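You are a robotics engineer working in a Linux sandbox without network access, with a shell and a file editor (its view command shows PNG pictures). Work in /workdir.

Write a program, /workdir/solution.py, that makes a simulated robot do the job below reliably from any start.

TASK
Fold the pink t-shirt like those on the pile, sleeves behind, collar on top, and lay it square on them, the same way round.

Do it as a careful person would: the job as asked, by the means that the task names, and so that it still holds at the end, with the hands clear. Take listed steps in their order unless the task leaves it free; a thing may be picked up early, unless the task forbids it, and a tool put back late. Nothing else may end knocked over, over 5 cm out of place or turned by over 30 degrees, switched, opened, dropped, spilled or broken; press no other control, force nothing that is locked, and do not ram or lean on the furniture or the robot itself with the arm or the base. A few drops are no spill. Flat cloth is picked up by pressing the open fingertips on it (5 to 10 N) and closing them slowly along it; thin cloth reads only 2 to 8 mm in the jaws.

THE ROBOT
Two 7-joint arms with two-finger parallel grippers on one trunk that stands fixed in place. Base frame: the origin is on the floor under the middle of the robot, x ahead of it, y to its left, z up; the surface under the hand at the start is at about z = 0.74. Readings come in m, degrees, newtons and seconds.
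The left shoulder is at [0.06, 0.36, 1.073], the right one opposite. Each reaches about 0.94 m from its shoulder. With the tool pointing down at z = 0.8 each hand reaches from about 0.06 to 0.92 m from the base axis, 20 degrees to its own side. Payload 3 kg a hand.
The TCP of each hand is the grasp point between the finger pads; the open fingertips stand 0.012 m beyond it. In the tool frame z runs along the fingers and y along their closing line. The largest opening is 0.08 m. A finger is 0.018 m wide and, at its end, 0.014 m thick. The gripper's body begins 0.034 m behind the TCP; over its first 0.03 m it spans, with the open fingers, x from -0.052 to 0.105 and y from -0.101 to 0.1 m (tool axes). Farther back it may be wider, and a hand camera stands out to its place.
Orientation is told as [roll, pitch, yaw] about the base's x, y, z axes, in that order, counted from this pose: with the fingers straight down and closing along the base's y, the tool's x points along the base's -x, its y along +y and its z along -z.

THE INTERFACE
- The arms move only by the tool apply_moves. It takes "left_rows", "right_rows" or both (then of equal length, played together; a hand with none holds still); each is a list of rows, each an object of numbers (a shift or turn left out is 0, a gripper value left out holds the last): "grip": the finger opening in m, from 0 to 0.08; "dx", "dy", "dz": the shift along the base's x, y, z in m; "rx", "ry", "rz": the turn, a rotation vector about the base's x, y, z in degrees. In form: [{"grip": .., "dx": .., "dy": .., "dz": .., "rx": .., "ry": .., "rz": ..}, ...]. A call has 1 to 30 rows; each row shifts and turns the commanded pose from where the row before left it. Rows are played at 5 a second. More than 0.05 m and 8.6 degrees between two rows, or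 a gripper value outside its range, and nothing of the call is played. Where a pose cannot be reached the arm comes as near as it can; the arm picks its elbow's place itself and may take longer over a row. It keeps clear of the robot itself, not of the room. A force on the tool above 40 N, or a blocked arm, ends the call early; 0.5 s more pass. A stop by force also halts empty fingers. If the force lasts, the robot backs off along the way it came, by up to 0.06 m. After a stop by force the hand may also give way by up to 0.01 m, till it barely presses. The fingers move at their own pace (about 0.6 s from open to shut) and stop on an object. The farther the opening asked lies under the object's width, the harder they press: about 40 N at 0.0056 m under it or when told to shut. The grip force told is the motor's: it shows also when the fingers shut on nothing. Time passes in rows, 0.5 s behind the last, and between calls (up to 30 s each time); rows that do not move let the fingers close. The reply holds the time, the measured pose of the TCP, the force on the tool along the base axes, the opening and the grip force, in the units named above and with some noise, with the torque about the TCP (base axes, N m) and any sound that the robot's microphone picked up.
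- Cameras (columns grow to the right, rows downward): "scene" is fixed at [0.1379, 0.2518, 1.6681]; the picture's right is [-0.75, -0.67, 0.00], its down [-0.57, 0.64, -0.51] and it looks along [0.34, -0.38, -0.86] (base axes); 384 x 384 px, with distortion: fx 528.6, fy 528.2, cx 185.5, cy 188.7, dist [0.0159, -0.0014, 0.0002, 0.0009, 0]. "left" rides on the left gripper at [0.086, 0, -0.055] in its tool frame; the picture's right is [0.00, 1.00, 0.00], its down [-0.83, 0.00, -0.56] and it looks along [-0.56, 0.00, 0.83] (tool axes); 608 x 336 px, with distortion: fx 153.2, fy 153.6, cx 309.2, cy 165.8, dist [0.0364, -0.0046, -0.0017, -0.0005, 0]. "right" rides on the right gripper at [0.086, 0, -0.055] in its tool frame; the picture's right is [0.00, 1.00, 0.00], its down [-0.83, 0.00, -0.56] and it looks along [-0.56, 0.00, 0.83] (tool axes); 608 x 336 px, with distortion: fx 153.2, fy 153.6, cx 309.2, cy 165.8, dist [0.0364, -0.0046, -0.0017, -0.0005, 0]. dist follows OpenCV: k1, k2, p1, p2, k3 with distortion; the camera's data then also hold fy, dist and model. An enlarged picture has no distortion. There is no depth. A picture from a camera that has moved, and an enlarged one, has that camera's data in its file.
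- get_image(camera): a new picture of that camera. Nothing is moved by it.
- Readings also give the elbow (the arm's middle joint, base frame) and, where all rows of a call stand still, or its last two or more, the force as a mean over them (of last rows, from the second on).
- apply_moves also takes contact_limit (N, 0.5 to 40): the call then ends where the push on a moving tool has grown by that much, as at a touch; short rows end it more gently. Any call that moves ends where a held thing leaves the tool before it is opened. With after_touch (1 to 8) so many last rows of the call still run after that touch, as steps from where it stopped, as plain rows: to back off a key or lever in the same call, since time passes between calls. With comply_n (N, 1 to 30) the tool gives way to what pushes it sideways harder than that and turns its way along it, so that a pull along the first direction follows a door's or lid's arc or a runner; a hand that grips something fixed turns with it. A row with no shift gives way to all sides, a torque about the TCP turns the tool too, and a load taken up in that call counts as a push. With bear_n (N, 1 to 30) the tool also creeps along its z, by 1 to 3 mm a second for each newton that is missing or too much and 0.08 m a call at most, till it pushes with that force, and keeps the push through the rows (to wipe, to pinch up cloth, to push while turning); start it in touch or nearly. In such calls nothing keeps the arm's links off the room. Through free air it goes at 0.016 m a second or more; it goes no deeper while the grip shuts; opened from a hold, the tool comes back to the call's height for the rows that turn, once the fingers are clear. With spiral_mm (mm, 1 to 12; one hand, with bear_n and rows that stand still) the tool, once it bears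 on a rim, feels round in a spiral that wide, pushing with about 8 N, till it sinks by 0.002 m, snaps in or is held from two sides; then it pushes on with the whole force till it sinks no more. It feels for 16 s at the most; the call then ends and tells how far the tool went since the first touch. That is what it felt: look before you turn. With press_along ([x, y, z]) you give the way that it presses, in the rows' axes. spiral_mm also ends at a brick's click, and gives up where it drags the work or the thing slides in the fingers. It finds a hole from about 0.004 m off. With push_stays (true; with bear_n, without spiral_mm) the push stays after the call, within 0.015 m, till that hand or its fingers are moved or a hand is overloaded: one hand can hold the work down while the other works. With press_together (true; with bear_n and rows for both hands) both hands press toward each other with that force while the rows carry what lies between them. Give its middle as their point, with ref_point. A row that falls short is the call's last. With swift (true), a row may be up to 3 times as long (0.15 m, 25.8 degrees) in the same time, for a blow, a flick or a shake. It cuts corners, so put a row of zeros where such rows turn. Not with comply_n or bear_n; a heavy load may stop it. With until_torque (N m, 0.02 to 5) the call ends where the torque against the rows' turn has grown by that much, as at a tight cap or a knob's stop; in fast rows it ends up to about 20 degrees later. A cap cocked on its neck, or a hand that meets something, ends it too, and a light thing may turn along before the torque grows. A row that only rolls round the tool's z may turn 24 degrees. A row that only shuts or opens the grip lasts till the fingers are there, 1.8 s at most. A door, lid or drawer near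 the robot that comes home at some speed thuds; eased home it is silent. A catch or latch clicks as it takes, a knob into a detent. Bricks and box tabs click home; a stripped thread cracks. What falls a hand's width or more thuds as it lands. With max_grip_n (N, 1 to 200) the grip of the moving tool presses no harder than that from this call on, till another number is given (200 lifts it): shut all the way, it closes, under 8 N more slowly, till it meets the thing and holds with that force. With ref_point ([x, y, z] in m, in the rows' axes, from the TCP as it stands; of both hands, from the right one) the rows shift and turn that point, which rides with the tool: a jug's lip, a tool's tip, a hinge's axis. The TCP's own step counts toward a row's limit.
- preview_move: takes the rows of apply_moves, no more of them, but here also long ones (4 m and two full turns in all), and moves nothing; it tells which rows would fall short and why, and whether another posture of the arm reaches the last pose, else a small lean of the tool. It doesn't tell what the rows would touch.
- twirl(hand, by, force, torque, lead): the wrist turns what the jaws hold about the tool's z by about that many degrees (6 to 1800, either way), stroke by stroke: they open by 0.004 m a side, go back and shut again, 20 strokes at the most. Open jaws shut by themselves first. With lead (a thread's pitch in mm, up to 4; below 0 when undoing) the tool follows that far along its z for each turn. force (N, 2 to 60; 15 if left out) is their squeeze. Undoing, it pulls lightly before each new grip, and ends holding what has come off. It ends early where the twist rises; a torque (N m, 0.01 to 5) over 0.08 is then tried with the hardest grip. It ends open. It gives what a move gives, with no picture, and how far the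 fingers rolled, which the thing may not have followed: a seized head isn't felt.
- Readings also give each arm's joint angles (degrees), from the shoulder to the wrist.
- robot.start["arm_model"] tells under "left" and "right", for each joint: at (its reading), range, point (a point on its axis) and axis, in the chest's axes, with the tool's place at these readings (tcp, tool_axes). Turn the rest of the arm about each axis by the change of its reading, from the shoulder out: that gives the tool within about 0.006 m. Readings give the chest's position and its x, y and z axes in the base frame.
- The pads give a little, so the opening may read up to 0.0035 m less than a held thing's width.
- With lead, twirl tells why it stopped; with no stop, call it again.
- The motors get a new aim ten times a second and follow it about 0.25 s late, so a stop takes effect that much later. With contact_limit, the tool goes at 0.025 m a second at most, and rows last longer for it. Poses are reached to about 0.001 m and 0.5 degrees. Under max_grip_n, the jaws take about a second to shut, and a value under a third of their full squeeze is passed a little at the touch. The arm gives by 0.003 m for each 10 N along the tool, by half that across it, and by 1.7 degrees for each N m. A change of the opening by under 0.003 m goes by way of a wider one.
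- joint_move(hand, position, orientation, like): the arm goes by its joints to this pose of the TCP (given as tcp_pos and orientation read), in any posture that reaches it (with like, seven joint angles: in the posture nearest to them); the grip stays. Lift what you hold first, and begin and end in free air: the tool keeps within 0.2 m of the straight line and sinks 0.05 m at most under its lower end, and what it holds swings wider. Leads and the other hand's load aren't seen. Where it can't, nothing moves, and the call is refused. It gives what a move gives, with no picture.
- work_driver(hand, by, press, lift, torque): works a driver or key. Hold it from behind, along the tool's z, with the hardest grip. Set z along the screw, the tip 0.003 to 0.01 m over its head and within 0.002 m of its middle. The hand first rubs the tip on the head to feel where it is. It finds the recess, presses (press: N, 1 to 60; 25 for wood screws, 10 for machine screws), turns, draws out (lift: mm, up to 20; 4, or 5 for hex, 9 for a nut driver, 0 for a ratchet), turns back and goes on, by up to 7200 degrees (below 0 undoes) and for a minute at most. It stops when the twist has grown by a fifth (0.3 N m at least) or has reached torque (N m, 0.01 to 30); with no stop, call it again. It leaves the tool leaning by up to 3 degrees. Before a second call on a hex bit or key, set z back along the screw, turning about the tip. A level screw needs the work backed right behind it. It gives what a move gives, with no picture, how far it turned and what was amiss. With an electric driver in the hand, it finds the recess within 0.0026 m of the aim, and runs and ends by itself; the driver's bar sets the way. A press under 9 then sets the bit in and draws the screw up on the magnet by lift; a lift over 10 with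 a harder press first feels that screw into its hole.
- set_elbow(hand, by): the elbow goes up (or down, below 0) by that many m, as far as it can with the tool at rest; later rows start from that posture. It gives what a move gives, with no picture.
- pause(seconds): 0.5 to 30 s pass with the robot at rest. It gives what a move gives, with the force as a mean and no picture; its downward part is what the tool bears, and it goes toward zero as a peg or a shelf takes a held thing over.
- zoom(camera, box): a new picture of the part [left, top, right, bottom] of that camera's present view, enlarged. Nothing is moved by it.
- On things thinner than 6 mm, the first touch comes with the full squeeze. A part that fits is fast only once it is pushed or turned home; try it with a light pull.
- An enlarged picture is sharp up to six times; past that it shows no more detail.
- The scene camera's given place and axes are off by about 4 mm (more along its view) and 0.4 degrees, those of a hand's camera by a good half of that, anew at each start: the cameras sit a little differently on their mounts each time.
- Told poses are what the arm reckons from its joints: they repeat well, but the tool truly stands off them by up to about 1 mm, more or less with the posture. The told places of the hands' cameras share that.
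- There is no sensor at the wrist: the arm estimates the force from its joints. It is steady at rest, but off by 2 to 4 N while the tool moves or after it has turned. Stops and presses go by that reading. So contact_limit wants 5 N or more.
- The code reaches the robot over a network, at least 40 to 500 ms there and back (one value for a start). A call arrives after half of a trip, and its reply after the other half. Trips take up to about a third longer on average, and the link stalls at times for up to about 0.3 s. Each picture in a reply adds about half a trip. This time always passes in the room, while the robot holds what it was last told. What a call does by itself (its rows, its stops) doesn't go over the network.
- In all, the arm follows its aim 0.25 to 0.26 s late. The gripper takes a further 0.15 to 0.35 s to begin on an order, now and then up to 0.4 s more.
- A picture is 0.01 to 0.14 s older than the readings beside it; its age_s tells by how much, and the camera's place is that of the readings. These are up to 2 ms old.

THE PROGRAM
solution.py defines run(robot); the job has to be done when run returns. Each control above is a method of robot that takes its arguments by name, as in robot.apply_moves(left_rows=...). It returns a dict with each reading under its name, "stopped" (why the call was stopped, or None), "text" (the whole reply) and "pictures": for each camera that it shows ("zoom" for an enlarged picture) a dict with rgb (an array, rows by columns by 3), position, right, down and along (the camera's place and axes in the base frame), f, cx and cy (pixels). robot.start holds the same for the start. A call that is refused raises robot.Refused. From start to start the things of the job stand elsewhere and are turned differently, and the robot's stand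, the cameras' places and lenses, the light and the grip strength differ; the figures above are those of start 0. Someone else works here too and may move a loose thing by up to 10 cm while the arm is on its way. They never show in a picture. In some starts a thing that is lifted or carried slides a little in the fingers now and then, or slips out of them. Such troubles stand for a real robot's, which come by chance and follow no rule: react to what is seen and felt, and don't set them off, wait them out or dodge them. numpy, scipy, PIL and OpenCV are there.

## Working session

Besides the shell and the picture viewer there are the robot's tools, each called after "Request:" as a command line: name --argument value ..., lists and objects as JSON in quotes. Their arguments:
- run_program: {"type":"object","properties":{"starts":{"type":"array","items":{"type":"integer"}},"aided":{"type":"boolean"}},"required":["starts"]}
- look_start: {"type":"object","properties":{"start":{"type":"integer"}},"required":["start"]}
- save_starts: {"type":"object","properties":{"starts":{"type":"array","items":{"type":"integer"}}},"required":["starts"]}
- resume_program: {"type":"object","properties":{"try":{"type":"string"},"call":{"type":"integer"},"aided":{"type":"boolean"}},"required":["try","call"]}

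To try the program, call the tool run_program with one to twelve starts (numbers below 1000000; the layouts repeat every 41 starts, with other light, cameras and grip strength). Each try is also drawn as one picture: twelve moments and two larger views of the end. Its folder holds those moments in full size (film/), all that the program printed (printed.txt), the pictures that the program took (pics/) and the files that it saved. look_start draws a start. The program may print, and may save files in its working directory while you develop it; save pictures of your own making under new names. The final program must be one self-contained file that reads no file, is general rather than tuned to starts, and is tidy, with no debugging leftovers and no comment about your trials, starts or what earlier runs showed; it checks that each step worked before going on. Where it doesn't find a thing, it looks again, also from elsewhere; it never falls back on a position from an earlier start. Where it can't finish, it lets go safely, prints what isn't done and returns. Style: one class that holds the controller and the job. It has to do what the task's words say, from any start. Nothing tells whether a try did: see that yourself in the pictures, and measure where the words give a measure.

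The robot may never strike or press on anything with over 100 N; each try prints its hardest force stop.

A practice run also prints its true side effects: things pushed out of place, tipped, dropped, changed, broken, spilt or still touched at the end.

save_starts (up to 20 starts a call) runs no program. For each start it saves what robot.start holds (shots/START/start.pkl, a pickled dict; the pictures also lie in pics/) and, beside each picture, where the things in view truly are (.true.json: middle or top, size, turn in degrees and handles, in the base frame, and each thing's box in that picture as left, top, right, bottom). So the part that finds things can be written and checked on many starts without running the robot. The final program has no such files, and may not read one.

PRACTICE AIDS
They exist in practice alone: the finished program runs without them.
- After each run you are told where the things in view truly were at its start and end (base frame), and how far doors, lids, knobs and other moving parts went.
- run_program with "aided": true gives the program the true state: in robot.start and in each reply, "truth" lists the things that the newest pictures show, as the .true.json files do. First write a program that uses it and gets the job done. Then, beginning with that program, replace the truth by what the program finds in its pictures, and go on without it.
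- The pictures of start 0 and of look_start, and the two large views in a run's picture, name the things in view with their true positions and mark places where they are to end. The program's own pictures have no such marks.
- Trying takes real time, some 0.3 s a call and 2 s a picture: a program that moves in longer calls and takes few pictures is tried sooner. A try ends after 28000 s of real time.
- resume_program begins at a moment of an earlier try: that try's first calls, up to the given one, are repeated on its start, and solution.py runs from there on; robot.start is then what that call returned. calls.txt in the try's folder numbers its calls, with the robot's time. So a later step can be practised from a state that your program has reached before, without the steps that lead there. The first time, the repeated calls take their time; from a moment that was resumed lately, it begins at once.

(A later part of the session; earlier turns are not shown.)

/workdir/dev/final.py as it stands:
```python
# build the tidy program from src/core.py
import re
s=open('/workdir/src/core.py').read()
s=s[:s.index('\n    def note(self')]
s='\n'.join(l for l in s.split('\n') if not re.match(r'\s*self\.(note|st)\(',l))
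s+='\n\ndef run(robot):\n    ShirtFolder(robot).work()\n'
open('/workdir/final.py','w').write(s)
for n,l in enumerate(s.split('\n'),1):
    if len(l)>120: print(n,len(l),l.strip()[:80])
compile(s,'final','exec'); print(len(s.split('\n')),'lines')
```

```bash
cd /workdir && sed -n 1,460p final.py
```

```text
"""Spread a crumpled t-shirt, fold it and lay it on the pile of folded ones.

Places and directions in the table's plane are complex numbers, x + iy, in the base frame.
"""
import re
from collections import namedtuple
from contextlib import suppress
from itertools import product

import cv2
import numpy as np
from scipy import ndimage, optimize
from scipy.spatial.transform import Rotation

LEFT, RIGHT = HANDS = ("left", "right")
SIDE = {LEFT: 1, RIGHT: -1}
SHOULDER = {LEFT: 0.06 + 0.36j, RIGHT: 0.06 - 0.36j}
SHOULDER_Z = 1.073
ARM_LENGTH = 0.705                  # from the shoulder to the wrist, nearly stretched
# The right wrist seen from above, from the tool's axis: away from the shoulder + i to the left.
WRIST = np.array([0, -0.044, -0.088, -0.088 + 0.06j])
DOWN = [0, 0, -1]

TABLE_Z = 0.74
TABLE_SIZE = 0.70 + 1.24j
TOUCH_Z = TABLE_Z + 0.0125          # TCP height with the fingertips on the bare table
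CLOTH_Z = TABLE_Z + 0.004
PACKET_Z = TABLE_Z + 0.013
PILE_Z = TABLE_Z + 0.06
STACK_Z = PILE_Z + 0.022
PILE_HALF = 0.122 + 0.1075j         # half length and half width of a folded shirt
PILE_FLOWER = -0.009 + 0.006j       # its printed flower, seen from its middle
# The folded strip is narrower than the pile, as its ends spread on the way there; the hem has to stay hidden.
TOP_WIDTH, HEM_WIDTH = 0.188, 0.183
PACKET_LENGTH = 0.249               # of the newly folded shirt; enough to hide the hem
PACKET_FLOWER = 0.0105              # how far its flower lies ahead of its middle
# Half of the shirt's top edge, from the collar's middle outward: up the shirt + i across it.
NECKLINE = np.array([0, 0.002 + 0.025j, 0.012 + 0.055j, 0.066j, -0.02 + 0.11j])
SLEEVE_TIP, HEM_CORNER = -0.116 + 0.26j, -0.455 + 0.166j
HALF_SHIRT = np.r_[NECKLINE, -0.045 + 0.165j, SLEEVE_TIP, -0.206 + 0.208j, -0.193 + 0.163j, HEM_CORNER]
SMOOTH_AREA = 0.1645                # a shirt that covers less with its sleeves out has pleats
# Where to press on the shirt to slide it, from its collar.
PRESSES = np.r_[np.add.outer([-0.08, -0.17, -0.29, -0.39], [-0.055j, 0, 0.055j]).ravel(),
                np.add.outer([-0.1, -0.37], [-0.115j, 0.115j]).ravel()]
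# The last stations of laying a hanging shirt down: distance from the end, height, share of the slant, lean.
LAY_DOWN = [(0.1, 0.065, 0.4, 15), (0.04, 0.015, 0.1, 25), (0, 0, 0, 25)]
LAY_LOOSELY = [(0.1, 0.08, 0, 0)]

TIME_LIMIT = 1500

CELL = 0.002
GRID = np.arange(0.1, 1.2, CELL)[:, None] + 1j * np.arange(-0.8, 0.8, CELL)
CLEAR_VIEW = (114, 0, 504, 214)     # the part of a hand camera's picture above the fingers
WHOLE_VIEW = (0, 0, 608, 336)

# tilt points the way the fingers lean, and its length is the angle in radians.
Aim = namedtuple("Aim", "at z yaw tilt grip", defaults=(0j, None))
# Both hands, span apart; angle is the direction from the right hand to the left one.
# The left hand is higher by slant.
Bar = namedtuple("Bar", "at z angle span slant tilt", defaults=(0.0, 0j))
Frame = namedtuple("Frame", "at axis")
Sight = namedtuple("Sight", "points outline flower")
# One side of the shirt lying free: its hem corner, its sleeve's tip, and the ways up it and out from it.
Flank = namedtuple("Flank", "hem sleeve up out")
# How well a flat shirt fits, which of its sides are still out (1 is left), and its collar's rough Frame.
Match = namedtuple("Match", "overlap sides collar")


class Setback(Exception):
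    """A step did not work out."""


def heading(angle):
    return np.exp(1j * np.radians(angle))


def bearing(vector, around=0.0, period=360.0):
    """The direction in degrees, counted so that it lies nearest to `around`."""
    return (np.angle(vector, deg=True) - around + period / 2) % period - period / 2 + around


def unit(vector):
    return vector / np.maximum(abs(vector), 1e-9)


def least(*values):
    return np.min(np.broadcast_arrays(*values), axis=0)


class ShirtFolder:
    def __init__(self, robot):
        self.robot = robot
        self.state = robot.start
        self.table = None           # near right corner
        self.pile = None            # Frame; the axis points to the collar
        self.pile_home = None       # where the pile stood, if it had to be drawn nearer
        self.up = None              # the way from the hem to the collar, once folding has begun
        self.halved = False         # whether the strip has been folded in two
        self.lays = []              # by which edges the shirt was laid down since it was last opened out
        self.slides = 0             # how often in a row it was slid
        self.setbacks = 0           # how many steps in a row went wrong
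        self.twist = 0.0            # yaw of the hands against the line between them
        self.grips = {}             # the opening last asked of each hand

    # ------------------------------------------------------------------ moving

    @staticmethod
    def rotation(yaw, tilt):
        return Rotation.from_rotvec([tilt.imag, -tilt.real, 0]) * Rotation.from_euler("z", yaw, degrees=True)

    @staticmethod
    def spare_reach(hand, at, z, tilt):
        """How much farther the arm could stretch in this pose."""
        flat, up = np.sin(abs(tilt)) * unit(tilt), -np.cos(abs(tilt))
        out, rise = at - 0.207 * flat - SHOULDER[hand], z - 0.207 * up - SHOULDER_Z
        along = (out * np.conj(flat)).real + rise * up
        across = np.sqrt(np.maximum(abs(out) ** 2 + rise ** 2 - along ** 2, 0))
        return ARM_LENGTH - np.hypot(along, across - 0.088)

    @staticmethod
    def wrist_bend(distance, z, lean):
        """The wrist's angle in degrees (0 is straight) for a TCP this far out; -90 if the elbow would jam."""
        wrist = distance + 1j * (z - SHOULDER_Z) + (0.207j - 0.088) * np.exp(1j * lean)
        forearm = np.arccos(np.minimum((abs(wrist) ** 2 + 0.0476) / (0.7856 * abs(wrist)), 1))
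        return np.where(abs(wrist) > 0.23, np.degrees(np.angle(wrist) - forearm - lean) + 78, -90)

    def within_reach(self, hand, aim):
        """The aim with its lean changed just enough to get there with the wrist still bent."""
        out = aim.at - SHOULDER[hand]
        changes = np.radians(np.arange(-90, 90, 0.5))
        tilts = aim.tilt + unit(out) * changes
        bend = self.wrist_bend(abs(out), aim.z, (tilts / unit(out)).real)
        fault = np.maximum(2.5 - bend, 0) + 1000 * np.maximum(-self.spare_reach(hand, aim.at, aim.z, tilts), 0)
        return aim._replace(tilt=tilts[np.argmin(fault + abs(changes))])

    def leaning(self, hand, at, z, yaw, tilt):
        """An Aim with as much of this tilt as the arm takes with its elbow upright and its wrist at ease."""
        out = at - SHOULDER[hand]
        leans = (tilt / unit(out)).real - np.radians(np.arange(60))
        at_ease = self.wrist_bend(abs(out), z, leans) > 10
        return Aim(at, z, yaw, leans[np.argmax(at_ease)] * unit(out))

    def pose(self, hand):
        x, y, z = self.state[hand + "_tcp_pos"]
        turn = Rotation.from_euler("xyz", self.state[hand + "_orientation"], degrees=True)
        fingers = turn.apply([0, 0, -1])
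        tilt = unit(complex(*fingers[:2])) * np.arccos(min(-fingers[2], 1))
        ahead = (self.rotation(0, tilt).inv() * turn).apply([1, 0, 0])
        return Aim(complex(x, y), z, bearing(complex(*ahead[:2]), -80 * SIDE[hand]), tilt)

    def steps(self, hand, start, goal, count):
        """Shifts and turns that lead from one aim to the next in so many rows."""
        aims = [start] + [
            self.within_reach(hand, Aim(*(a + (b - a) * k / count for a, b in zip(start[:4], goal[:4]))))
            for k in range(1, count + 1)]
        turns = [self.rotation(aim.yaw, aim.tilt) for aim in aims]
        return np.hstack([np.diff([[aim.at.real, aim.at.imag, aim.z] for aim in aims], axis=0),
                          [(b * a.inv()).as_rotvec(degrees=True) for a, b in zip(turns, turns[1:])]])

    @staticmethod
    def wrist_gap(left, right):
        """The room between the two wrists when they stand over these places."""
        return least(*(abs(left + one * unit(left - SHOULDER[LEFT]) - right - other * unit(right - SHOULDER[RIGHT]))
                       for one in WRIST.conj() for other in WRIST)) - 0.128

    def apart(self, way, gap):
        """The aims within reach, and splayed just enough to keep this gap between the wrists."""
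        if len(way) == 1:
            return {hand: self.within_reach(hand, aim) for hand, aim in way.items()}
        inward, choices = unit(way[RIGHT].at - way[LEFT].at), []
        for splay in np.radians(np.arange(0, 15)):
            aims = {hand: self.within_reach(hand, way[hand]._replace(tilt=way[hand].tilt + side * splay * inward))
                    for hand, side in SIDE.items()}
            wrists = [aim.at - 0.207 * np.sin(abs(aim.tilt)) * unit(aim.tilt) for aim in aims.values()]
            choices.append((self.wrist_gap(*wrists), aims))
            if choices[-1][0] > gap:
                break
        return max(choices, key=lambda choice: choice[0])[1]

    def rows(self, start, goal, speed):
        """The rows from the start's aims to the goal's, each a dict from hand to row."""
        count = 1
        while True:
            steps = {hand: self.steps(hand, start[hand], goal[hand], count) for hand in goal}
            sizes = np.linalg.norm(np.vstack(list(steps.values())).reshape(-1, 2, 3), axis=2)
            excess = (sizes / [speed / 5, 8.5]).max()
            if excess <= 1:
                break
            if count > 200:
                raise Setback("a pose is out of reach")
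            count = int(np.ceil(count * excess))
        grips = {hand: {} if aim.grip is None else {"grip": aim.grip} for hand, aim in goal.items()}
        return [{hand: dict(zip(("dx", "dy", "dz", "rx", "ry", "rz"), steps[hand][k].tolist()), **grips[hand])
                 for hand in goal} for k in range(count)]

    def play(self, rows, **options):
        """Run the rows. Returns the index of the one that fell short, if any did."""
        self.grips |= {hand: row[hand]["grip"] for row in rows for hand in row if "grip" in row[hand]}
        for first in range(0, len(rows), 30):
            self.state = self.robot.apply_moves(
                **{hand + "_rows": [row[hand] for row in rows[first:first + 30]] for hand in rows[0]}, **options)
            stopped = self.state["stopped"]
            if stopped and "contact_limit" in options and "force" in stopped:
                break
            if stopped and "other arm" not in stopped:
                raise Setback(stopped)
            short = re.search(r"(?:stopped in|out of reach)\D*(\d+)", stopped or self.state["text"])
            if short:
                return first + int(short[1]) - 1
        return None

    def move(self, *ways, speed=0.245, **options):
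        """Go through the ways, each a dict from hand to Aim. Where an arm falls short, go on with less lean."""
        hands, lean = [hand for hand in HANDS if any(hand in way for way in ways)], 1.0
        while ways:
            last, rows, ends = {hand: self.pose(hand) for hand in hands}, [], []
            for way in ways:
                goal = self.apart(last | {hand: aim._replace(tilt=lean * aim.tilt) for hand, aim in way.items()},
                                  0.04 - 0.024 * lean)
                rows += self.rows(last, goal, speed)
                ends.append(len(rows))
                last = goal
            short = self.play(rows, **options)
            if short is None:
                return
            ways = ways[np.searchsorted(ends, short, "right"):]
            if all(abs(aim.at - self.pose(hand).at) + abs(aim.z - self.pose(hand).z) < 0.008
                   for hand, aim in ways[0].items()):
                ways = ways[1:]
            elif lean > 0:
                lean -= 0.5
            else:
                raise Setback("a pose was out of reach")

    def nudge(self, hands, *rows, **options):
        self.play([dict.fromkeys(hands, row) for row in rows], **options)

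    def elbow_aside(self, hand):
        elbow = complex(*self.state[hand + "_elbow"][:2]) - SHOULDER[hand]
        return abs((elbow / unit(self.pose(hand).at - SHOULDER[hand])).imag) > 0.08

    def unwind(self):
        """Bring an arm whose shoulder, elbow or wrist has wandered off back to its upright posture."""
        for hand in HANDS:
            aim, joints = self.pose(hand), self.state[hand + "_joint angles"]
            if self.elbow_aside(hand) or abs(joints[2]) > 25 or abs(joints[4]) > 70:
                swing = -SIDE[hand] * bearing(aim.at - SHOULDER[hand])
                self.state = self.robot.joint_move(
                    hand=hand, position=self.state[hand + "_tcp_pos"], orientation=self.state[hand + "_orientation"],
                    like=[swing, 10, 0, 90, 0, 90, SIDE[hand] * aim.yaw + swing])

    def bar(self):
        left, right = self.pose(LEFT), self.pose(RIGHT)
        return Bar((left.at + right.at) / 2, (left.z + right.z) / 2, bearing(left.at - right.at, 90),
                   abs(left.at - right.at), left.z - right.z)

    def on_bar(self, bar):
        return {hand: self.leaning(hand, bar.at + side * bar.span / 2 * heading(bar.angle),
                                   bar.z + side * bar.slant / 2, bar.angle - 90 - 90 * side + self.twist, bar.tilt)
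                for hand, side in SIDE.items()}

    def carry(self, *bars, **options):
        """Move both hands as one through the bars."""
        ways, last = [], self.bar()
        for bar in bars:
            count = int(abs(bar.angle - last.angle) / 25) + 1
            ways += [self.on_bar(Bar(*(a + (b - a) * k / count for a, b in zip(last, bar))))
                     for k in range(1, count + 1)]
            last = bar
        self.move(*ways, **options)

    # ------------------------------------------------------------------ seeing

    @staticmethod
    def sample(picture, places, z):
        """Red, green and blue at these places of a level plane; NaN outside the picture."""
        rays = np.stack([places.real, places.imag, np.full(places.shape, z)], -1) - picture["position"]
        depth = np.maximum(rays @ picture["along"], 0.01)
        column, row = ((rays @ picture[axis] / depth * picture["f"] + picture[middle]).astype("f4")
                       for axis, middle in (("right", "cx"), ("down", "cy")))
        colours = cv2.remap(picture["rgb"].astype("f4") + 1, column, row, cv2.INTER_LINEAR,
                            borderValue=(np.nan,) * 3)
        return np.moveaxis(colours, -1, 0)

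    @staticmethod
    def cells(places):
        """The places as (column, row) of GRID."""
        offset = (np.asarray(places) - GRID[0, 0]) / CELL
        return np.stack([offset.imag, offset.real], -1).round().astype("i4")

    @staticmethod
    def flowers(red, green, blue):
        """Where the yellow hearts of printed flowers are."""
        yellow = (blue < 0.66 * green) & (green > 0.7 * red) & (red > 0.95 * green)
        labels, count = ndimage.label(ndimage.binary_opening(yellow))
        sizes = np.bincount(labels.ravel()) * CELL ** 2
        return [GRID[labels == k].mean() for k in range(1, count + 1) if 1e-4 < sizes[k] < 1.2e-3]

    def photograph(self, hand, box=CLEAR_VIEW):
        return self.robot.zoom(camera=hand, box=list(box))["pictures"]["zoom"]

    def find_table(self, pictures):
        """The near right corner of the table-sized rectangle that holds the most blue."""
        votes = np.zeros(GRID.shape)
        for picture in pictures:
            red, green, blue = self.sample(picture, GRID, TABLE_Z)
            tint = (green + blue) / (2 * red)
            usual = np.nanpercentile(tint[abs(GRID - 0.62) < 0.28], 75)
            votes += (tint > 0.93 * usual).astype(float) - ((tint < 0.91 * usual) & (tint > 0.62 * usual))
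        size = self.cells(GRID[0, 0] + TABLE_SIZE)
        score = cv2.matchTemplate(votes.astype("f4"), np.ones(size[::-1], "f4"), cv2.TM_CCORR)
        return GRID[np.unravel_index(np.argmax(score), score.shape)]

    def match_folded(self, picture, flower):
        """How well a folded shirt fits round this flower, and its Frame."""
        steps = np.arange(-0.14, 0.141, 0.004)
        local = (steps[:, None] + 1j * steps).ravel()
        pattern = ((abs(local.real) > 0.114) | (abs(local.imag) > 0.1)) * 0.5
        from_flower = local - PILE_FLOWER
        pattern[(abs(from_flower.real + 0.066) < 0.007) & (abs(from_flower.imag) < 0.05)] = 1.5
        used = abs(from_flower) > 0.045
        axes = heading(np.arange(0, 360.0))
        red, green, _ = self.sample(picture, flower + axes[:, None] * from_flower[used], PILE_Z)
        paleness = np.nan_to_num(np.clip(green / red, 0.55, 0.8), nan=0.68)
        pattern = pattern[used] - pattern[used].mean()
        score = paleness @ pattern / (paleness.std(axis=1) * pattern.std() * pattern.size + 1e-9)
        axis = axes[np.argmax(score)]
        return score.max(), Frame(flower - PILE_FLOWER * axis, axis)

    def find_pile(self, picture):
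        """The Frame of the pile's top shirt."""
        flowers = self.flowers(*self.sample(picture, GRID, PILE_Z))
        matches = [self.match_folded(picture, flower) for flower in flowers
                   if self.pile is None or abs(flower - self.pile.at) < 0.14]
        score, frame = max(matches, key=lambda match: match[0], default=(0, None))
        return frame if score > 0.55 else None

    def find_stacked(self, picture):
        """The Frame of the shirt laid on the pile, from its flower and the lettering below that."""
        sight = self.find_shirt(picture, STACK_Z)
        if sight is None or sight.flower is None:
            return None
        ring = sight.points[abs(abs(sight.points - sight.flower) - 0.066) < 0.014]
        red, green, _ = self.sample(picture, ring[None], STACK_Z)[:, 0]
        letters = np.clip(np.nan_to_num(green / red - np.nanmedian(green / red)) - 0.1, 0, 0.1)
        axis = unit((letters * (sight.flower - ring)).sum())
        return Frame(sight.flower - PACKET_FLOWER * axis, axis)

    def find_shirt(self, picture, z=CLOTH_Z):
        """The Sight of the largest pink thing at this height; below its top, the pile is left out."""
        red, green, blue = self.sample(picture, GRID, z)
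        pink = ((red > 1.3 * green + 4) & (blue > 0.9 * green) & (red > blue)).astype("u1")
        if z < PILE_Z:
            corners = self.pile.at + self.pile.axis * self.rectangle(PILE_HALF + 0.01 + 0.01j)
            eye, eye_z = complex(*picture["position"][:2]), picture["position"][2]
            shadow = np.r_[corners, eye + (corners - eye) * (eye_z - z) / (eye_z - PILE_Z)]
            cv2.fillConvexPoly(pink, cv2.convexHull(self.cells(shadow)), 0)
        pink = cv2.morphologyEx(pink, cv2.MORPH_CLOSE, np.ones((3, 3)))
        pink = cv2.morphologyEx(pink, cv2.MORPH_OPEN, np.ones((3, 3)))
        contours = cv2.findContours(pink, cv2.RETR_EXTERNAL, cv2.CHAIN_APPROX_NONE)[0]
        contour = max(contours, key=cv2.contourArea, default=None)
        if contour is None or cv2.contourArea(contour) * CELL ** 2 < 0.012:
            return None
        mask = cv2.fillPoly(np.zeros_like(pink), [contour], 1) > 0
        flowers = [at for at in self.flowers(red, green, blue) if mask[tuple(self.cells(at)[::-1])]]
        ring = ndimage.uniform_filter1d(GRID[contour[:, 0, 1], contour[:, 0, 0]], 3, mode="wrap")
        if (np.conj(ring) * np.roll(ring, -1)).imag.sum() < 0:
            ring = ring[::-1]
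        run = np.cumsum(abs(ring - np.roll(ring, 1)))
        outline = np.interp(np.arange(run[0], run[-1], CELL), run, ring)
        return Sight(GRID[mask], outline, flowers[0] if flowers else None)

    @staticmethod
    def fit_line(points):
        """The Frame of the line through the points, from first to last, and how far they stray from it."""
        middle = points.mean()
        axis = heading(bearing(((points - middle) ** 2).sum(), 2 * bearing(points[-1] - points[0])) / 2)
        return Frame(middle, axis), ((points - middle) / axis).imag.std()

    def find_flanks(self, sight, straight):
        """Every square corner from which an edge, straight for so many cells, leads to a sleeve; the best first."""
        found = []
        for sense in (1, -1):
            ring = sight.outline[::sense]
            bend = sense * bearing((np.roll(ring, -18) - ring) / (ring - np.roll(ring, 18)))
            for index in np.flatnonzero((bend > 50) & (bend == ndimage.maximum_filter1d(bend, 31, mode="wrap"))):
                path = np.resize(np.roll(ring, -index), max(len(ring), 300))
                side, side_stray = self.fit_line(path[10:straight])
                hem, hem_stray = self.fit_line(path[::-1][10:180 - straight])
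                out = -1j * sense * side.axis
                along, across = ((path[:300] - path[0]) / side.axis).real, ((path[:300] - side.at) / out).real
                tip = 130 + np.argmax((across + 0.3 * along)[130:])
                misfit = np.array([side_stray / 0.007, hem_stray / 0.007,
                                   (sense * bearing(hem.axis / side.axis) - 88) / 32,
                                   (across[tip] - 0.095) / 0.07, (along[tip] - 0.34) / 0.07,
                                   (np.roll(bend, -index)[tip % len(ring)] - 90) / 50,
                                   across[straight:tip].min() / 0.03, across[straight] / 0.025])
                if abs(misfit).max() < 1:
                    found.append(((misfit ** 2).sum(), Flank(path[0], path[tip], side.axis, out)))
        return [flank for _, flank in sorted(found, key=lambda entry: entry[0])]

    def match_shirt(self, sight):
        """The best Match among the flat shirt and those with one side folded in."""
        whole, axes = np.r_[HALF_SHIRT, HALF_SHIRT[::-1].conj()], heading(np.arange(0, 360, 1.5))
        half = np.interp(whole.real, [HEM_CORNER.real, 0], [HEM_WIDTH, TOP_WIDTH]) / 2 + 0.004
        middle, anchor, matches = sight.points.mean(), GRID.mean() + 0.2, []
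        # A shirt that hung by its hem lies longer, and the tips of its sleeves may be tucked under.
        for sides, (stretch, widest) in product([(1, -1), (1,), (-1,)], [(1, SLEEVE_TIP.imag), (1.04, 0.205)]):
            limit = np.where(np.isin(np.sign(whole.imag), sides), widest, half)
            shape = stretch * whole.real + 1j * np.clip(whole.imag / stretch, -limit, limit)
            mask = cv2.fillPoly(np.zeros(GRID.shape, "u1"), [self.cells(anchor + shape)], 1)
            centre = GRID[mask > 0].mean()
            cells = self.cells(centre + (sight.points[::11] - middle) / axes[:, None]).astype("f4")
            shared = cv2.remap(mask, cells, None, cv2.INTER_NEAREST).mean(axis=1) * len(sight.points)
            axis = axes[np.argmax(shared)]
            matches.append(Match(shared.max() / (len(sight.points) + mask.sum() - shared.max()), sides,
                                 Frame(middle + (anchor - centre) * axis, axis)))
        return max(matches, key=lambda match: match.overlap)

    @staticmethod
    def flank_of(sight, up, side):
        """The Flank on this side of a flat shirt."""
        out = 1j * side * up
        along, across = (sight.outline / up).real, (sight.outline / out).real
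        return Flank(*sight.outline[[np.argmax(across - 1.2 * along), np.argmax(across + 0.3 * along)]], up, out)

    def hull(self, sight, tolerance):
        """The shirt's outermost corners, in their order round it."""
        cells = cv2.approxPolyDP(cv2.convexHull(self.cells(sight.outline)), tolerance / CELL, True)[:, 0]
        return GRID[cells[:, 1], cells[:, 0]]

    @staticmethod
    def find_collar(sight, rough):
        """The middle of the stretch of outline near this Frame that is most like the collar, and its misfit."""
        edge = np.r_[NECKLINE[:0:-1].conj(), NECKLINE]
        run = np.r_[0, np.cumsum(abs(np.diff(edge)))]
        model = np.interp(np.arange(0.02, run[-1] - 0.02, CELL), run, edge)
        ring = sight.outline
        stretches = ring[(np.arange(len(ring))[:, None] + np.arange(len(model))) % len(ring)]
        middles, centred = stretches.mean(axis=1, keepdims=True), model - model.mean()
        axes = unit((stretches - middles) @ centred.conj())[:, None]
        errors = (stretches - middles) / axes - centred
        misfit = np.sqrt((abs(errors) ** 2).mean(axis=1) + 4 * (abs(errors[:, 8:] - errors[:, :-8]) ** 2).mean(axis=1))
        places = (middles - model.mean() * axes)[:, 0]
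        misfit += (abs(places - rough.at) > 0.045) | (abs(bearing(axes[:, 0] / rough.axis)) > 18)
        return places[np.argmin(misfit)], misfit.min()

    @staticmethod
    def rectangle(half):
        return np.array([half, -half.conjugate(), -half, half.conjugate()])

    def viewpoint(self, y):
        """A pose from which a hand's camera sees the table's whole depth around this y."""
        near = 0.3 if self.table is None else self.table.real
        pitch = np.interp(near, [0.22, 0.42], [19, 4])
        return Aim(0.57 + 1j * y, 1.27, 0.0, -np.radians(pitch) + 0j, 0.08)

    def survey(self, z=CLOTH_Z):
        """Look down with both empty hands, note where the pile is and return the shirt's Sight, if any."""
        for shift in (0, -0.12, 0.12):
```

```bash
cd /workdir && sed -n 460,830p final.py
```

```text
        for shift in (0, -0.12, 0.12):
            over_pile = np.clip(-0.3 if self.pile is None else self.pile.at.imag, -0.42, -0.28)
            self.move({LEFT: self.viewpoint(0.17 + shift), RIGHT: self.viewpoint(over_pile + shift)})
            self.unwind()
            pictures = [self.photograph(hand) for hand in HANDS]
            if self.table is None:
                self.table = self.find_table(pictures)
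            # After a setback, what lies on top of the pile may be the shirt itself.
            if self.pile is None or not self.setbacks:
                self.pile = self.find_pile(pictures[1]) or self.pile or self.find_pile(pictures[0])
            sight = self.pile and (self.find_shirt(pictures[0], z) or self.find_shirt(pictures[1], z))
            if sight:
                return sight
        if self.pile is None:
            raise Setback("the pile is not to be seen")
        return None

    # ------------------------------------------------------------------ room to work

    def off_pile(self, places):
        local = (places - self.pile.at) / self.pile.axis
        along, across = abs(local.real) - PILE_HALF.real, abs(local.imag) - PILE_HALF.imag
        return np.hypot(np.maximum(along, 0), np.maximum(across, 0)) + np.minimum(np.maximum(along, across), 0)

    def off_walls(self, places):
        gap = self.table + TABLE_SIZE - places
        return np.minimum(gap.real, gap.imag)

    def cloth_room(self, places):
        """How far cloth at these places stays from the table's edges and, which counts more, from the pile."""
        inside, gap = places - self.table, self.off_pile(places)
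        return least(inside.real, inside.imag, self.off_walls(places) - 0.03, gap - 0.03, 5 * gap - 0.09)

    def hand_room(self, hand, at, z, yaw):
        """How far the gripper stays from the walls, the pile and the robot's own body."""
        bulk = 0.17j + (0.13 if z < TABLE_Z + 0.42 else 0.08)      # high up, only the fingers point at the far wall
        room = least(abs(at - SHOULDER[hand]) - 0.35, at.real - 0.27, self.off_walls(at + bulk))
        if z < PILE_Z + 0.04:
            for corner in (0.04 + 0.102j, 0.04 - 0.102j, -0.04 + 0.102j, -0.04 - 0.102j, 0.052,
                           -0.105 + 0.05j, -0.105 - 0.05j, -0.105):
                room = np.minimum(room, 3 * (self.off_pile(at + corner * heading(yaw)) - 0.015))
        return room

    def free_room(self, hand, at, z, yaw):
        """The room for a pose in which the hand may lean outward, the more the higher it is."""
        lean = np.radians(np.interp(z - TABLE_Z, [0.02, 0.1, 0.3], [15, 40, 60]))
        spare = self.spare_reach(hand, at, z, lean * unit(at - SHOULDER[hand]))
        return np.minimum(self.hand_room(hand, at, z, yaw), spare)

    def pinch_room(self, hand, at, yaw):
        """The room for a pinch, and the lean it takes; both fingertips have to stay level."""
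        leans = np.radians([0, -8, 8, -16, 16, -24]).reshape(-1, *[1] * np.ndim(at * yaw))
        spare = self.spare_reach(hand, at, TOUCH_Z, leans * heading(yaw))
        lean = leans.ravel()[np.argmax(np.minimum(spare, 0), axis=0)]
        room = least(self.hand_room(hand, at, TOUCH_Z, yaw), spare.max(axis=0), (at - self.table).real - 0.008)
        return room, lean * heading(yaw)

    def arms_room(self, left, right):
        """Positive where each hand keeps clear of the other wrist and forearm, and neither reaches across."""
        span = abs(left - right)
        room = (np.interp(span, [0.15, 0.3], [32, 68]) - abs(bearing(left - right, 95) - 95)) * 0.002
        for hand, own, other in ((LEFT, left, right), (RIGHT, right, left)):
            local = (other - own) / unit(own - SHOULDER[hand])
            room = np.minimum(room, abs(local - np.minimum(local.real, 0)) - 0.08)
        # Splaying the hands makes room for the wrists, but not close to a shoulder, where a wrist is nearly straight.
        splay = np.interp(least(abs(left - SHOULDER[LEFT]), abs(right - SHOULDER[RIGHT])), [0.42, 0.52], [0.004, 0.032])
        return least(room, span - 0.135, self.wrist_gap(left, right) + splay)

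    def pair_room(self, left, right, closing=None):
        """The room for pinching two places at once, closing across their line unless told otherwise."""
        angle = bearing(left - right, 90)
        if closing is not None:
            angle = bearing(1j * closing, angle, 180)
        return least(self.pinch_room(LEFT, left, angle - 180)[0],
                     self.pinch_room(RIGHT, right, angle)[0], self.arms_room(left, right))

    def carry_room(self, left, right, z):
        """The room for holding the shirt at two places."""
        angle = bearing(left - right, 90)
        return least(self.free_room(LEFT, left, z, angle - 180), self.free_room(RIGHT, right, z, angle),
                     self.arms_room(left, right))

    def either_room(self, one, other, closing=None):
        return np.maximum(self.pair_room(one, other, closing), self.pair_room(other, one, closing))

    # ------------------------------------------------------------------ handling cloth

    def touching(self, hand, at, yaw, floor=0.0):
        """The Aim with both fingertips on the table, or on something `floor` higher."""
        tilt = self.pinch_room(hand, at, yaw)[1]
        return Aim(at, TOUCH_Z + floor + 0.0008 + 0.007 * abs(tilt), yaw, tilt)

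    def set_down_fingers(self, places, yaws, opening, floor=0.0):
        """Bring the open fingertips down on the cloth. True if they met it above the table."""
        aims = {hand: self.touching(hand, at, yaws[hand], floor)._replace(grip=opening) for hand, at in places.items()}
        above = [{hand: aim._replace(z=aim.z + height) for hand, aim in aims.items()} for height in (0.11, 0.03, 0.02)]
        self.move(*above)
        self.move(aims, contact_limit=7)
        return bool(self.state["stopped"])

    def pinch(self, places, yaws, opening=0.04, floor=0.0):
        self.slides = 0
        if self.set_down_fingers(places, yaws, opening, floor) or self.setbacks:
            self.nudge(places, {}, {}, {}, {"grip": 0.0}, bear_n=6)
        else:
            self.nudge(places, {"grip": 0.0})
        # With one hand holding on, a second try of the other would pull the cloth askew.
        if not any(self.holds(hand) for hand in places):
            self.nudge(places, {"dz": 0.015}, {"grip": opening + 0.01}, {"dz": -0.013})
            self.nudge(places, {}, {}, {}, {"grip": 0.0}, bear_n=7)
        self.check_hold(places)

    def holds(self, hand):
        return self.grips.get(hand) == 0 and 0.0006 < self.state[hand + "_opening"] < 0.03

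    def check_hold(self, hands=HANDS):
        if not all(self.holds(hand) for hand in hands):
            raise Setback("the fingers hold no cloth")

    def pinch_pair(self, left, right, closing=None, opening=0.04):
        """Pinch with both hands, closing across their line unless told otherwise."""
        angle = bearing(left - right, 90)
        yaw = angle if closing is None else bearing(1j * closing, angle, 180)
        self.twist = yaw - angle
        self.pinch({LEFT: left, RIGHT: right}, {LEFT: yaw - 180, RIGHT: yaw}, opening)

    def let_go(self, away, opening=0.016):
        """Open a little, slip off the cloth in this direction and rise."""
        self.nudge(HANDS, {"grip": opening})
        off = {hand: self.pose(hand) for hand in HANDS}
        off = {hand: aim._replace(at=aim.at + 0.026 * away, z=aim.z + 0.007) for hand, aim in off.items()}
        self.move(off, {hand: aim._replace(z=aim.z + 0.083, grip=0.035) for hand, aim in off.items()}, speed=0.11)

    @staticmethod
    def grasp_place(sight, corner, radius=0.028):
        """A place just inside the outline, next to this corner."""
        tip = sight.outline[np.argmin(abs(sight.outline - corner))]
        return sight.points[abs(sight.points - tip) < radius].mean()

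    # ------------------------------------------------------------------ spreading the shirt

    def middle(self):
        """A place over the free part of the table that both hands reach with ease."""
        return complex(np.clip(self.table.real + 0.17, 0.5, 0.6), max(self.pile.at.imag + 0.38, 0.1))

    def draw_out(self, sight):
        """Hang the shirt from one tip, trail it on the table and take its lowest tip as well."""
        tips = sight.outline[::3]
        outward = unit(tips - np.array([sight.points[abs(sight.points - tip) < 0.05].mean() for tip in tips]))
        places, yaws = tips - 0.014 * outward, bearing(1j * outward, -70, 180)
        room = self.pinch_room(LEFT, places, yaws)[0]
        best = np.argmax(abs(tips - sight.points.mean()) - 10 * (room < 0))
        if room[best] < 0:
            raise Setback("the shirt is out of reach")
        self.pinch({LEFT: places[best]}, {LEFT: yaws[best]})
        middle = self.middle()
        end = complex(middle.real, min(middle.imag + 0.27, (self.table + TABLE_SIZE).imag - 0.175))
        self.move({LEFT: self.pose(LEFT)._replace(z=TABLE_Z + 0.25)}, {LEFT: Aim(middle, TABLE_Z + 0.66, -90)})
        self.move({LEFT: Aim(end - 0.34j, TABLE_Z + 0.58, -90)}, {LEFT: Aim(end, TABLE_Z + 0.24, -90)}, speed=0.2)
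        self.unwind()
        self.check_hold([LEFT])
        trail = self.find_shirt(self.photograph(RIGHT))
        if trail is None or trail.outline.imag.min() > end.imag - 0.2:
            raise Setback("the shirt did not fall open")
        behind = trail.outline[trail.outline.imag < end.imag]
        tip = behind[np.argmax(abs(behind - end))]
        place = self.grasp_place(trail, tip)
        yaws = bearing(place - tip, 90, 180) + np.array([0, -30, 30, -60, 60, -90])
        fits = self.pinch_room(RIGHT, place, yaws)[0] > 0
        if not fits.any():
            raise Setback("the shirt's lowest tip is out of reach")
        self.pinch({RIGHT: place}, {RIGHT: yaws[np.argmax(fits)]})
        self.twist = 0.0

    def lift_taut(self, depth, longest, slant=0.0, pull=None):
        """Raise the held shirt till it hangs free and draw the hands apart, at most till they feel this pull."""
        start, at = self.bar(), complex(0.58, self.middle().imag)
        span = np.sqrt(start.span ** 2 + start.slant ** 2 - slant ** 2) - 0.005
        at += 1j * min(self.off_walls(at + 0.5j * longest) - 0.175, 0)
        bar = Bar(at, TABLE_Z + depth + 0.08, np.clip(start.angle, 50, 110), span, slant)
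        self.nudge(HANDS, {"dz": 0.03}, {"dz": 0.045})
        if pull:
            self.carry(bar)
            self.check_hold()
            self.carry(bar._replace(span=max(longest, span + 0.01)), contact_limit=pull)
            longest = self.bar().span - 0.02 - 0.002 * pull
        bar = bar._replace(span=longest)
        self.carry(bar)
        self.check_hold()
        return bar

    def plan_lay(self, bar, shape, pairs, side, finish):
        """Where to lay the hanging shirt down: the hands' last Bar, the way they drag it and how far.

        shape and pairs (to be pinched next) are told along that bar and back from it.
        """
        depth = shape.imag.max()
        x, y, angle = (part.ravel() for part in np.meshgrid(
            np.arange(0.28, 0.92, 0.01), np.arange(-0.15, 0.5, 0.02), np.arange(30, 161, 5)))
        at, along = x + 1j * y, heading(angle)
        drag = side * 1j * along

        def laid(point):
            return at + point.real * along - point.imag * drag

        def hands(back, height):
            places = (laid(end * bar.span / 2 + 1j * back) for end in (1, -1))
            return self.carry_room(*places, TOUCH_Z + 0.013 + height)

        strokes = depth + np.arange(-0.08, 0.141, 0.02)
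        starts = np.array([np.minimum(hands(back, depth), self.off_pile(laid(1j * back)) - 0.15) for back in strokes])
        stroke = strokes[np.maximum(np.cumprod(starts > 0, axis=0).sum(axis=0) - 1, 0)]
        room = least(starts[0], hands(depth / 2, depth / 2), hands(finish[-1][0] - 0.025, finish[-1][1]),
                     *(hands(*station[:2]) for station in finish))
        cloth = least(*(self.cloth_room(laid(point) - 0.01) for point in shape))
        score = 8 * np.minimum(room, 0) + np.minimum(room, 0.01) + 3 * np.minimum(cloth, 0.015) + 0.5 * stroke
        for one, other in pairs:
            score += 0.6 * np.minimum(self.either_room(laid(one), laid(other)), 0.02)
        score -= 0.05 * abs(laid(shape.mean()) - self.middle()) + 6e-4 * abs(angle - 88)
        best = np.argmax(score)
        return bar._replace(at=at[best], z=TOUCH_Z + 0.013, angle=angle[best]), drag[best], stroke[best]

    def lay(self, bar, shape, pairs, side, finish):
        """Lower the hanging shirt on a slope so that it trails out flat, and let go."""
        end, drag, stroke = self.plan_lay(bar, shape, pairs, side, finish)
        depth, outward = shape.imag.max(), 40 * (side > 0)
        slope = [(stroke, depth + 0.02, 1, outward), (stroke - 0.015, depth - 0.03, 1, outward)] + finish
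        self.carry(*(end._replace(at=end.at - back * drag, z=end.z + height, slant=share * bar.slant,
                                  tilt=-drag * np.radians(lean)) for back, height, share, lean in slope), speed=0.2)
        self.check_hold()
        self.let_go(drag)

    def open_out(self, sight):
        """Take the shirt by two far ends and lay it down, which leaves it doubled over at most once."""
        self.up, self.halved, self.lays = None, False, []
        self.draw_out(sight)
        bar = self.lift_taut(0.37, 0.58, pull=5)
        shape = np.array([-bar.span / 2, bar.span / 2, 0.25 + 0.25j, -0.1 + 0.33j, 0.1 + 0.33j, -0.25 + 0.2j])
        self.lay(bar, shape, [(0.26 + 0.22j, -0.1 + 0.27j)], -1, LAY_LOOSELY)
        self.lays.append("ends")

    @staticmethod
    def face_down(sight, one, other):
        """How far the hands have to turn to take these corners so that the shirt comes to lie on its face.

        Returns that angle, and 1 if the left hand then has the first corner, else -1.
        """
        # A shirt that lies on the robot's side of the hands is turned over by lifting it and laying it down.
        turns_over = ((sight.points.mean() - one) / (one - other)).imag > 0
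        order = 1 if turns_over == (sight.flower is not None) else -1
        return abs(bearing(order * (one - other), 95) - 95), order

    def take_edge(self, sight, one, other, name):
        """Pinch these corners. Returns 1 if the left hand has the first, else -1; None if it slid the shirt instead."""
        turn, order = self.face_down(sight, one, other)
        order = order if turn < (115 if sight.flower is None else 105 if name == "side" else 60) else -order
        places = [self.grasp_place(sight, corner) for corner in (one, other)[::order]]
        rim = self.hull(sight, 0.02)
        presses = 0.62 * np.r_[rim, (rim + np.roll(rim, 1)) / 2] + 0.38 * sight.points.mean()
        if self.make_room(sight, presses, lambda moved: self.pair_room(*map(moved, places))):
            return None
        self.lays.append(name)
        self.pinch_pair(*places)
        return order

    def lay_by_side(self, sight, flank):
        """Hang the shirt from a sleeve and the hem corner below it, and lay it out toward the robot."""
        collar = self.take_edge(sight, flank.sleeve, flank.hem, "side")
        if collar:
            bar = self.lift_taut(0.46, 0.342, collar * 0.05)
            shape = np.array([-0.18, 0.18, 0.27 + 0.21j, 0.24 + 0.32j, 0.06 + 0.47j, -0.26 + 0.32j])
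            shape = collar * shape.real + 1j * shape.imag
            self.lay(bar, shape, [shape[:2], shape[-2:] - 0.03j], 1, LAY_DOWN)

    def lay_by_edge(self, sight, one, other, name):
        """Hang the shirt from two neighbouring corners, best those of the hem, and lay it out toward the robot."""
        if self.take_edge(sight, one, other, name):
            bar = self.lift_taut(0.46, 0.55, pull=7)
            shape = np.array([bar.span / 2, 0.25 + 0.33j, 0.06 + 0.46j])
            self.lay(bar, np.r_[shape, -shape.conj()], [shape[:2]], 1, LAY_DOWN)

    def spread(self, sight, match):
        """Lay the shirt down anew by the edge that promises most."""
        def turn(flank):
            return self.face_down(sight, flank.hem, flank.sleeve)[0]

        if len(self.lays) > 5:
            return self.open_out(sight)
        # The other sleeve may show halfway up the side.
        flank = min(self.find_flanks(sight, 105) or self.find_flanks(sight, 55)[:1], key=turn, default=None)
        if flank and sight.flower is not None and turn(flank) < 105:
            return self.lay_by_side(sight, flank)
        sides = [self.flank_of(sight, match.collar.axis, side) for side in match.sides]
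        if match.overlap > 0.82 and abs(sides[0].hem - sides[-1].hem) > 0.24:
            # Hanging by the hem smooths the shirt best. Hanging by a side turns it over and frees the sleeves.
            face_up = sight.flower is not None and (match.overlap > 0.87 or self.lays[-1:] == ["hem"])
            if face_up or self.lays[-2:] == ["hem", "hem"]:
                return self.lay_by_edge(sight, *min(sides, key=turn)[:2], "side")
            return self.lay_by_edge(sight, sides[0].hem, sides[1].hem, "hem")
        if flank:
            return self.lay_by_side(sight, flank)
        # Just laid down by its ends, the shirt has its free corners toward the robot.
        corners = self.hull(sight, 0.03)
        edge = min(zip(corners, np.roll(corners, 1)),
                   key=lambda edge: abs(abs(edge[0] - edge[1]) - 0.345) + 0.35 * sum(edge).real)
        if self.lays == ["ends"] and 0.24 < abs(edge[0] - edge[1]) < 0.45:
            return self.lay_by_edge(sight, *edge, "corners")
        return self.open_out(sight)

    # ------------------------------------------------------------------ folding

    def plan_slide(self, sight, presses, need, turn_cost):
        """Where to press on the shirt, and how to shift and turn it about its middle to give need(move) room."""
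        middle = sight.points.mean()
        x, y, turn = (part.ravel() for part in np.meshgrid(
            np.arange(-0.2, 0.201, 0.0125), np.arange(-0.32, 0.321, 0.02), np.arange(-195, 196, 7.5)))
        shift = x + 1j * y
        worthwhile = abs(shift) + 0.003 * abs(turn) > 0.03

        def moved(place, share=1.0, pick=slice(None)):
            return middle + share * shift[pick] + (place - middle) * heading(share * turn[pick])

        cloth = least(0.01, *(self.cloth_room(moved(place, share)) + 0.02 * (share < 1)
                              for place in self.hull(sight, 0.008) for share in (0.33, 0.67, 1)))
        room = np.minimum(need(moved), 0.025)
        gain = 3 * room + 3 * np.minimum(room, 0) + 2 * cloth - 0.1 * abs(shift) - turn_cost * abs(turn)
        goal = np.argmax(gain)
        # A slide that makes no room yet counts by how near it comes to the best one.
        gain = np.where(room >= min(room[goal], 0.003) - 0.005, gain,
                        gain[goal] - 0.12 + 2 * cloth - 0.3 * abs(shift - shift[goal]) - 1e-3 * abs(turn - turn[goal]))
        spread = 0.52 * abs(presses - presses[:, None]).max()
        presses = [place for place in presses if (abs(sight.points - place) < 0.025).sum() * CELL ** 2 > 0.0017]
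        pairs = [(left, right) for left in presses for right in presses
                 if abs(left - right) > spread and self.pair_room(left, right) >= 0]
        for picks in np.array_split(np.argsort(-gain), 40) if pairs else []:
            scores = np.array([
                gain[picks] + 0.2 * abs(left - right) + ((left + right - 2 * middle) * shift[picks].conj()).real / 2
                - 100 * (least(*(self.pair_room(moved(left, share, picks), moved(right, share, picks))
                                 for share in (0.33, 0.67, 1))) < 0) for left, right in pairs])
            if scores.max() > -50:
                pair, pick = pairs[np.argmax(scores.max(axis=1))], picks[np.argmax(scores.max(axis=0))]
                if room[pick] > -0.03 or worthwhile[pick]:
                    return dict(zip(HANDS, pair)), shift[pick], turn[pick]
                break
        # Where two hands find no room, the left one draws the shirt along.
        ahead = middle + np.minimum(abs(shift), 0.05) * unit(shift)
        free = least(*(self.pinch_room(LEFT, ahead + share * shift, -90)[0] for share in (0, 1))) > 0
        picks = np.flatnonzero(free & worthwhile & (abs(turn) < 25))
        if not len(picks):
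            raise Setback("the shirt lies where the hands cannot slide it")
        pick = picks[np.argmax(gain[picks])]
        return {LEFT: ahead[pick]}, shift[pick], turn[pick]

    def make_room(self, sight, presses, need, turn_cost=1e-3):
        """Slide the shirt under the fingertips if need(move) finds no room where it lies. True if it was slid."""
        room = need(lambda place: place)
        if room > 0.012 * self.setbacks - 0.008 - 0.004 * self.slides:
            return False
        if self.slides > 3:
            raise Setback("the shirt does not slide as it should")
        places, shift, turn = self.plan_slide(sight, presses, need, turn_cost)
        if abs(shift) < 0.015 and turn == 0 and room > -0.03:
            return False
        self.slides += 1
        angle, middle = bearing(places[LEFT] - places[RIGHT], 90) if RIGHT in places else 90, sight.points.mean()
        self.set_down_fingers(places, {LEFT: angle - 180, RIGHT: angle}, 0.045 if RIGHT in places else 0.08)
        self.nudge(places, {}, {}, {}, bear_n=5)
        down = {hand: self.pose(hand) for hand in places}
        self.move(*({hand: self.touching(hand, middle + share * shift + (aim.at - middle) * heading(share * turn),
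                                         aim.yaw + share * turn)._replace(z=aim.z) for hand, aim in down.items()}
                    for share in np.linspace(0, 1, 3 + int(abs(turn) / 15))[1:]), speed=0.12, bear_n=5)
```

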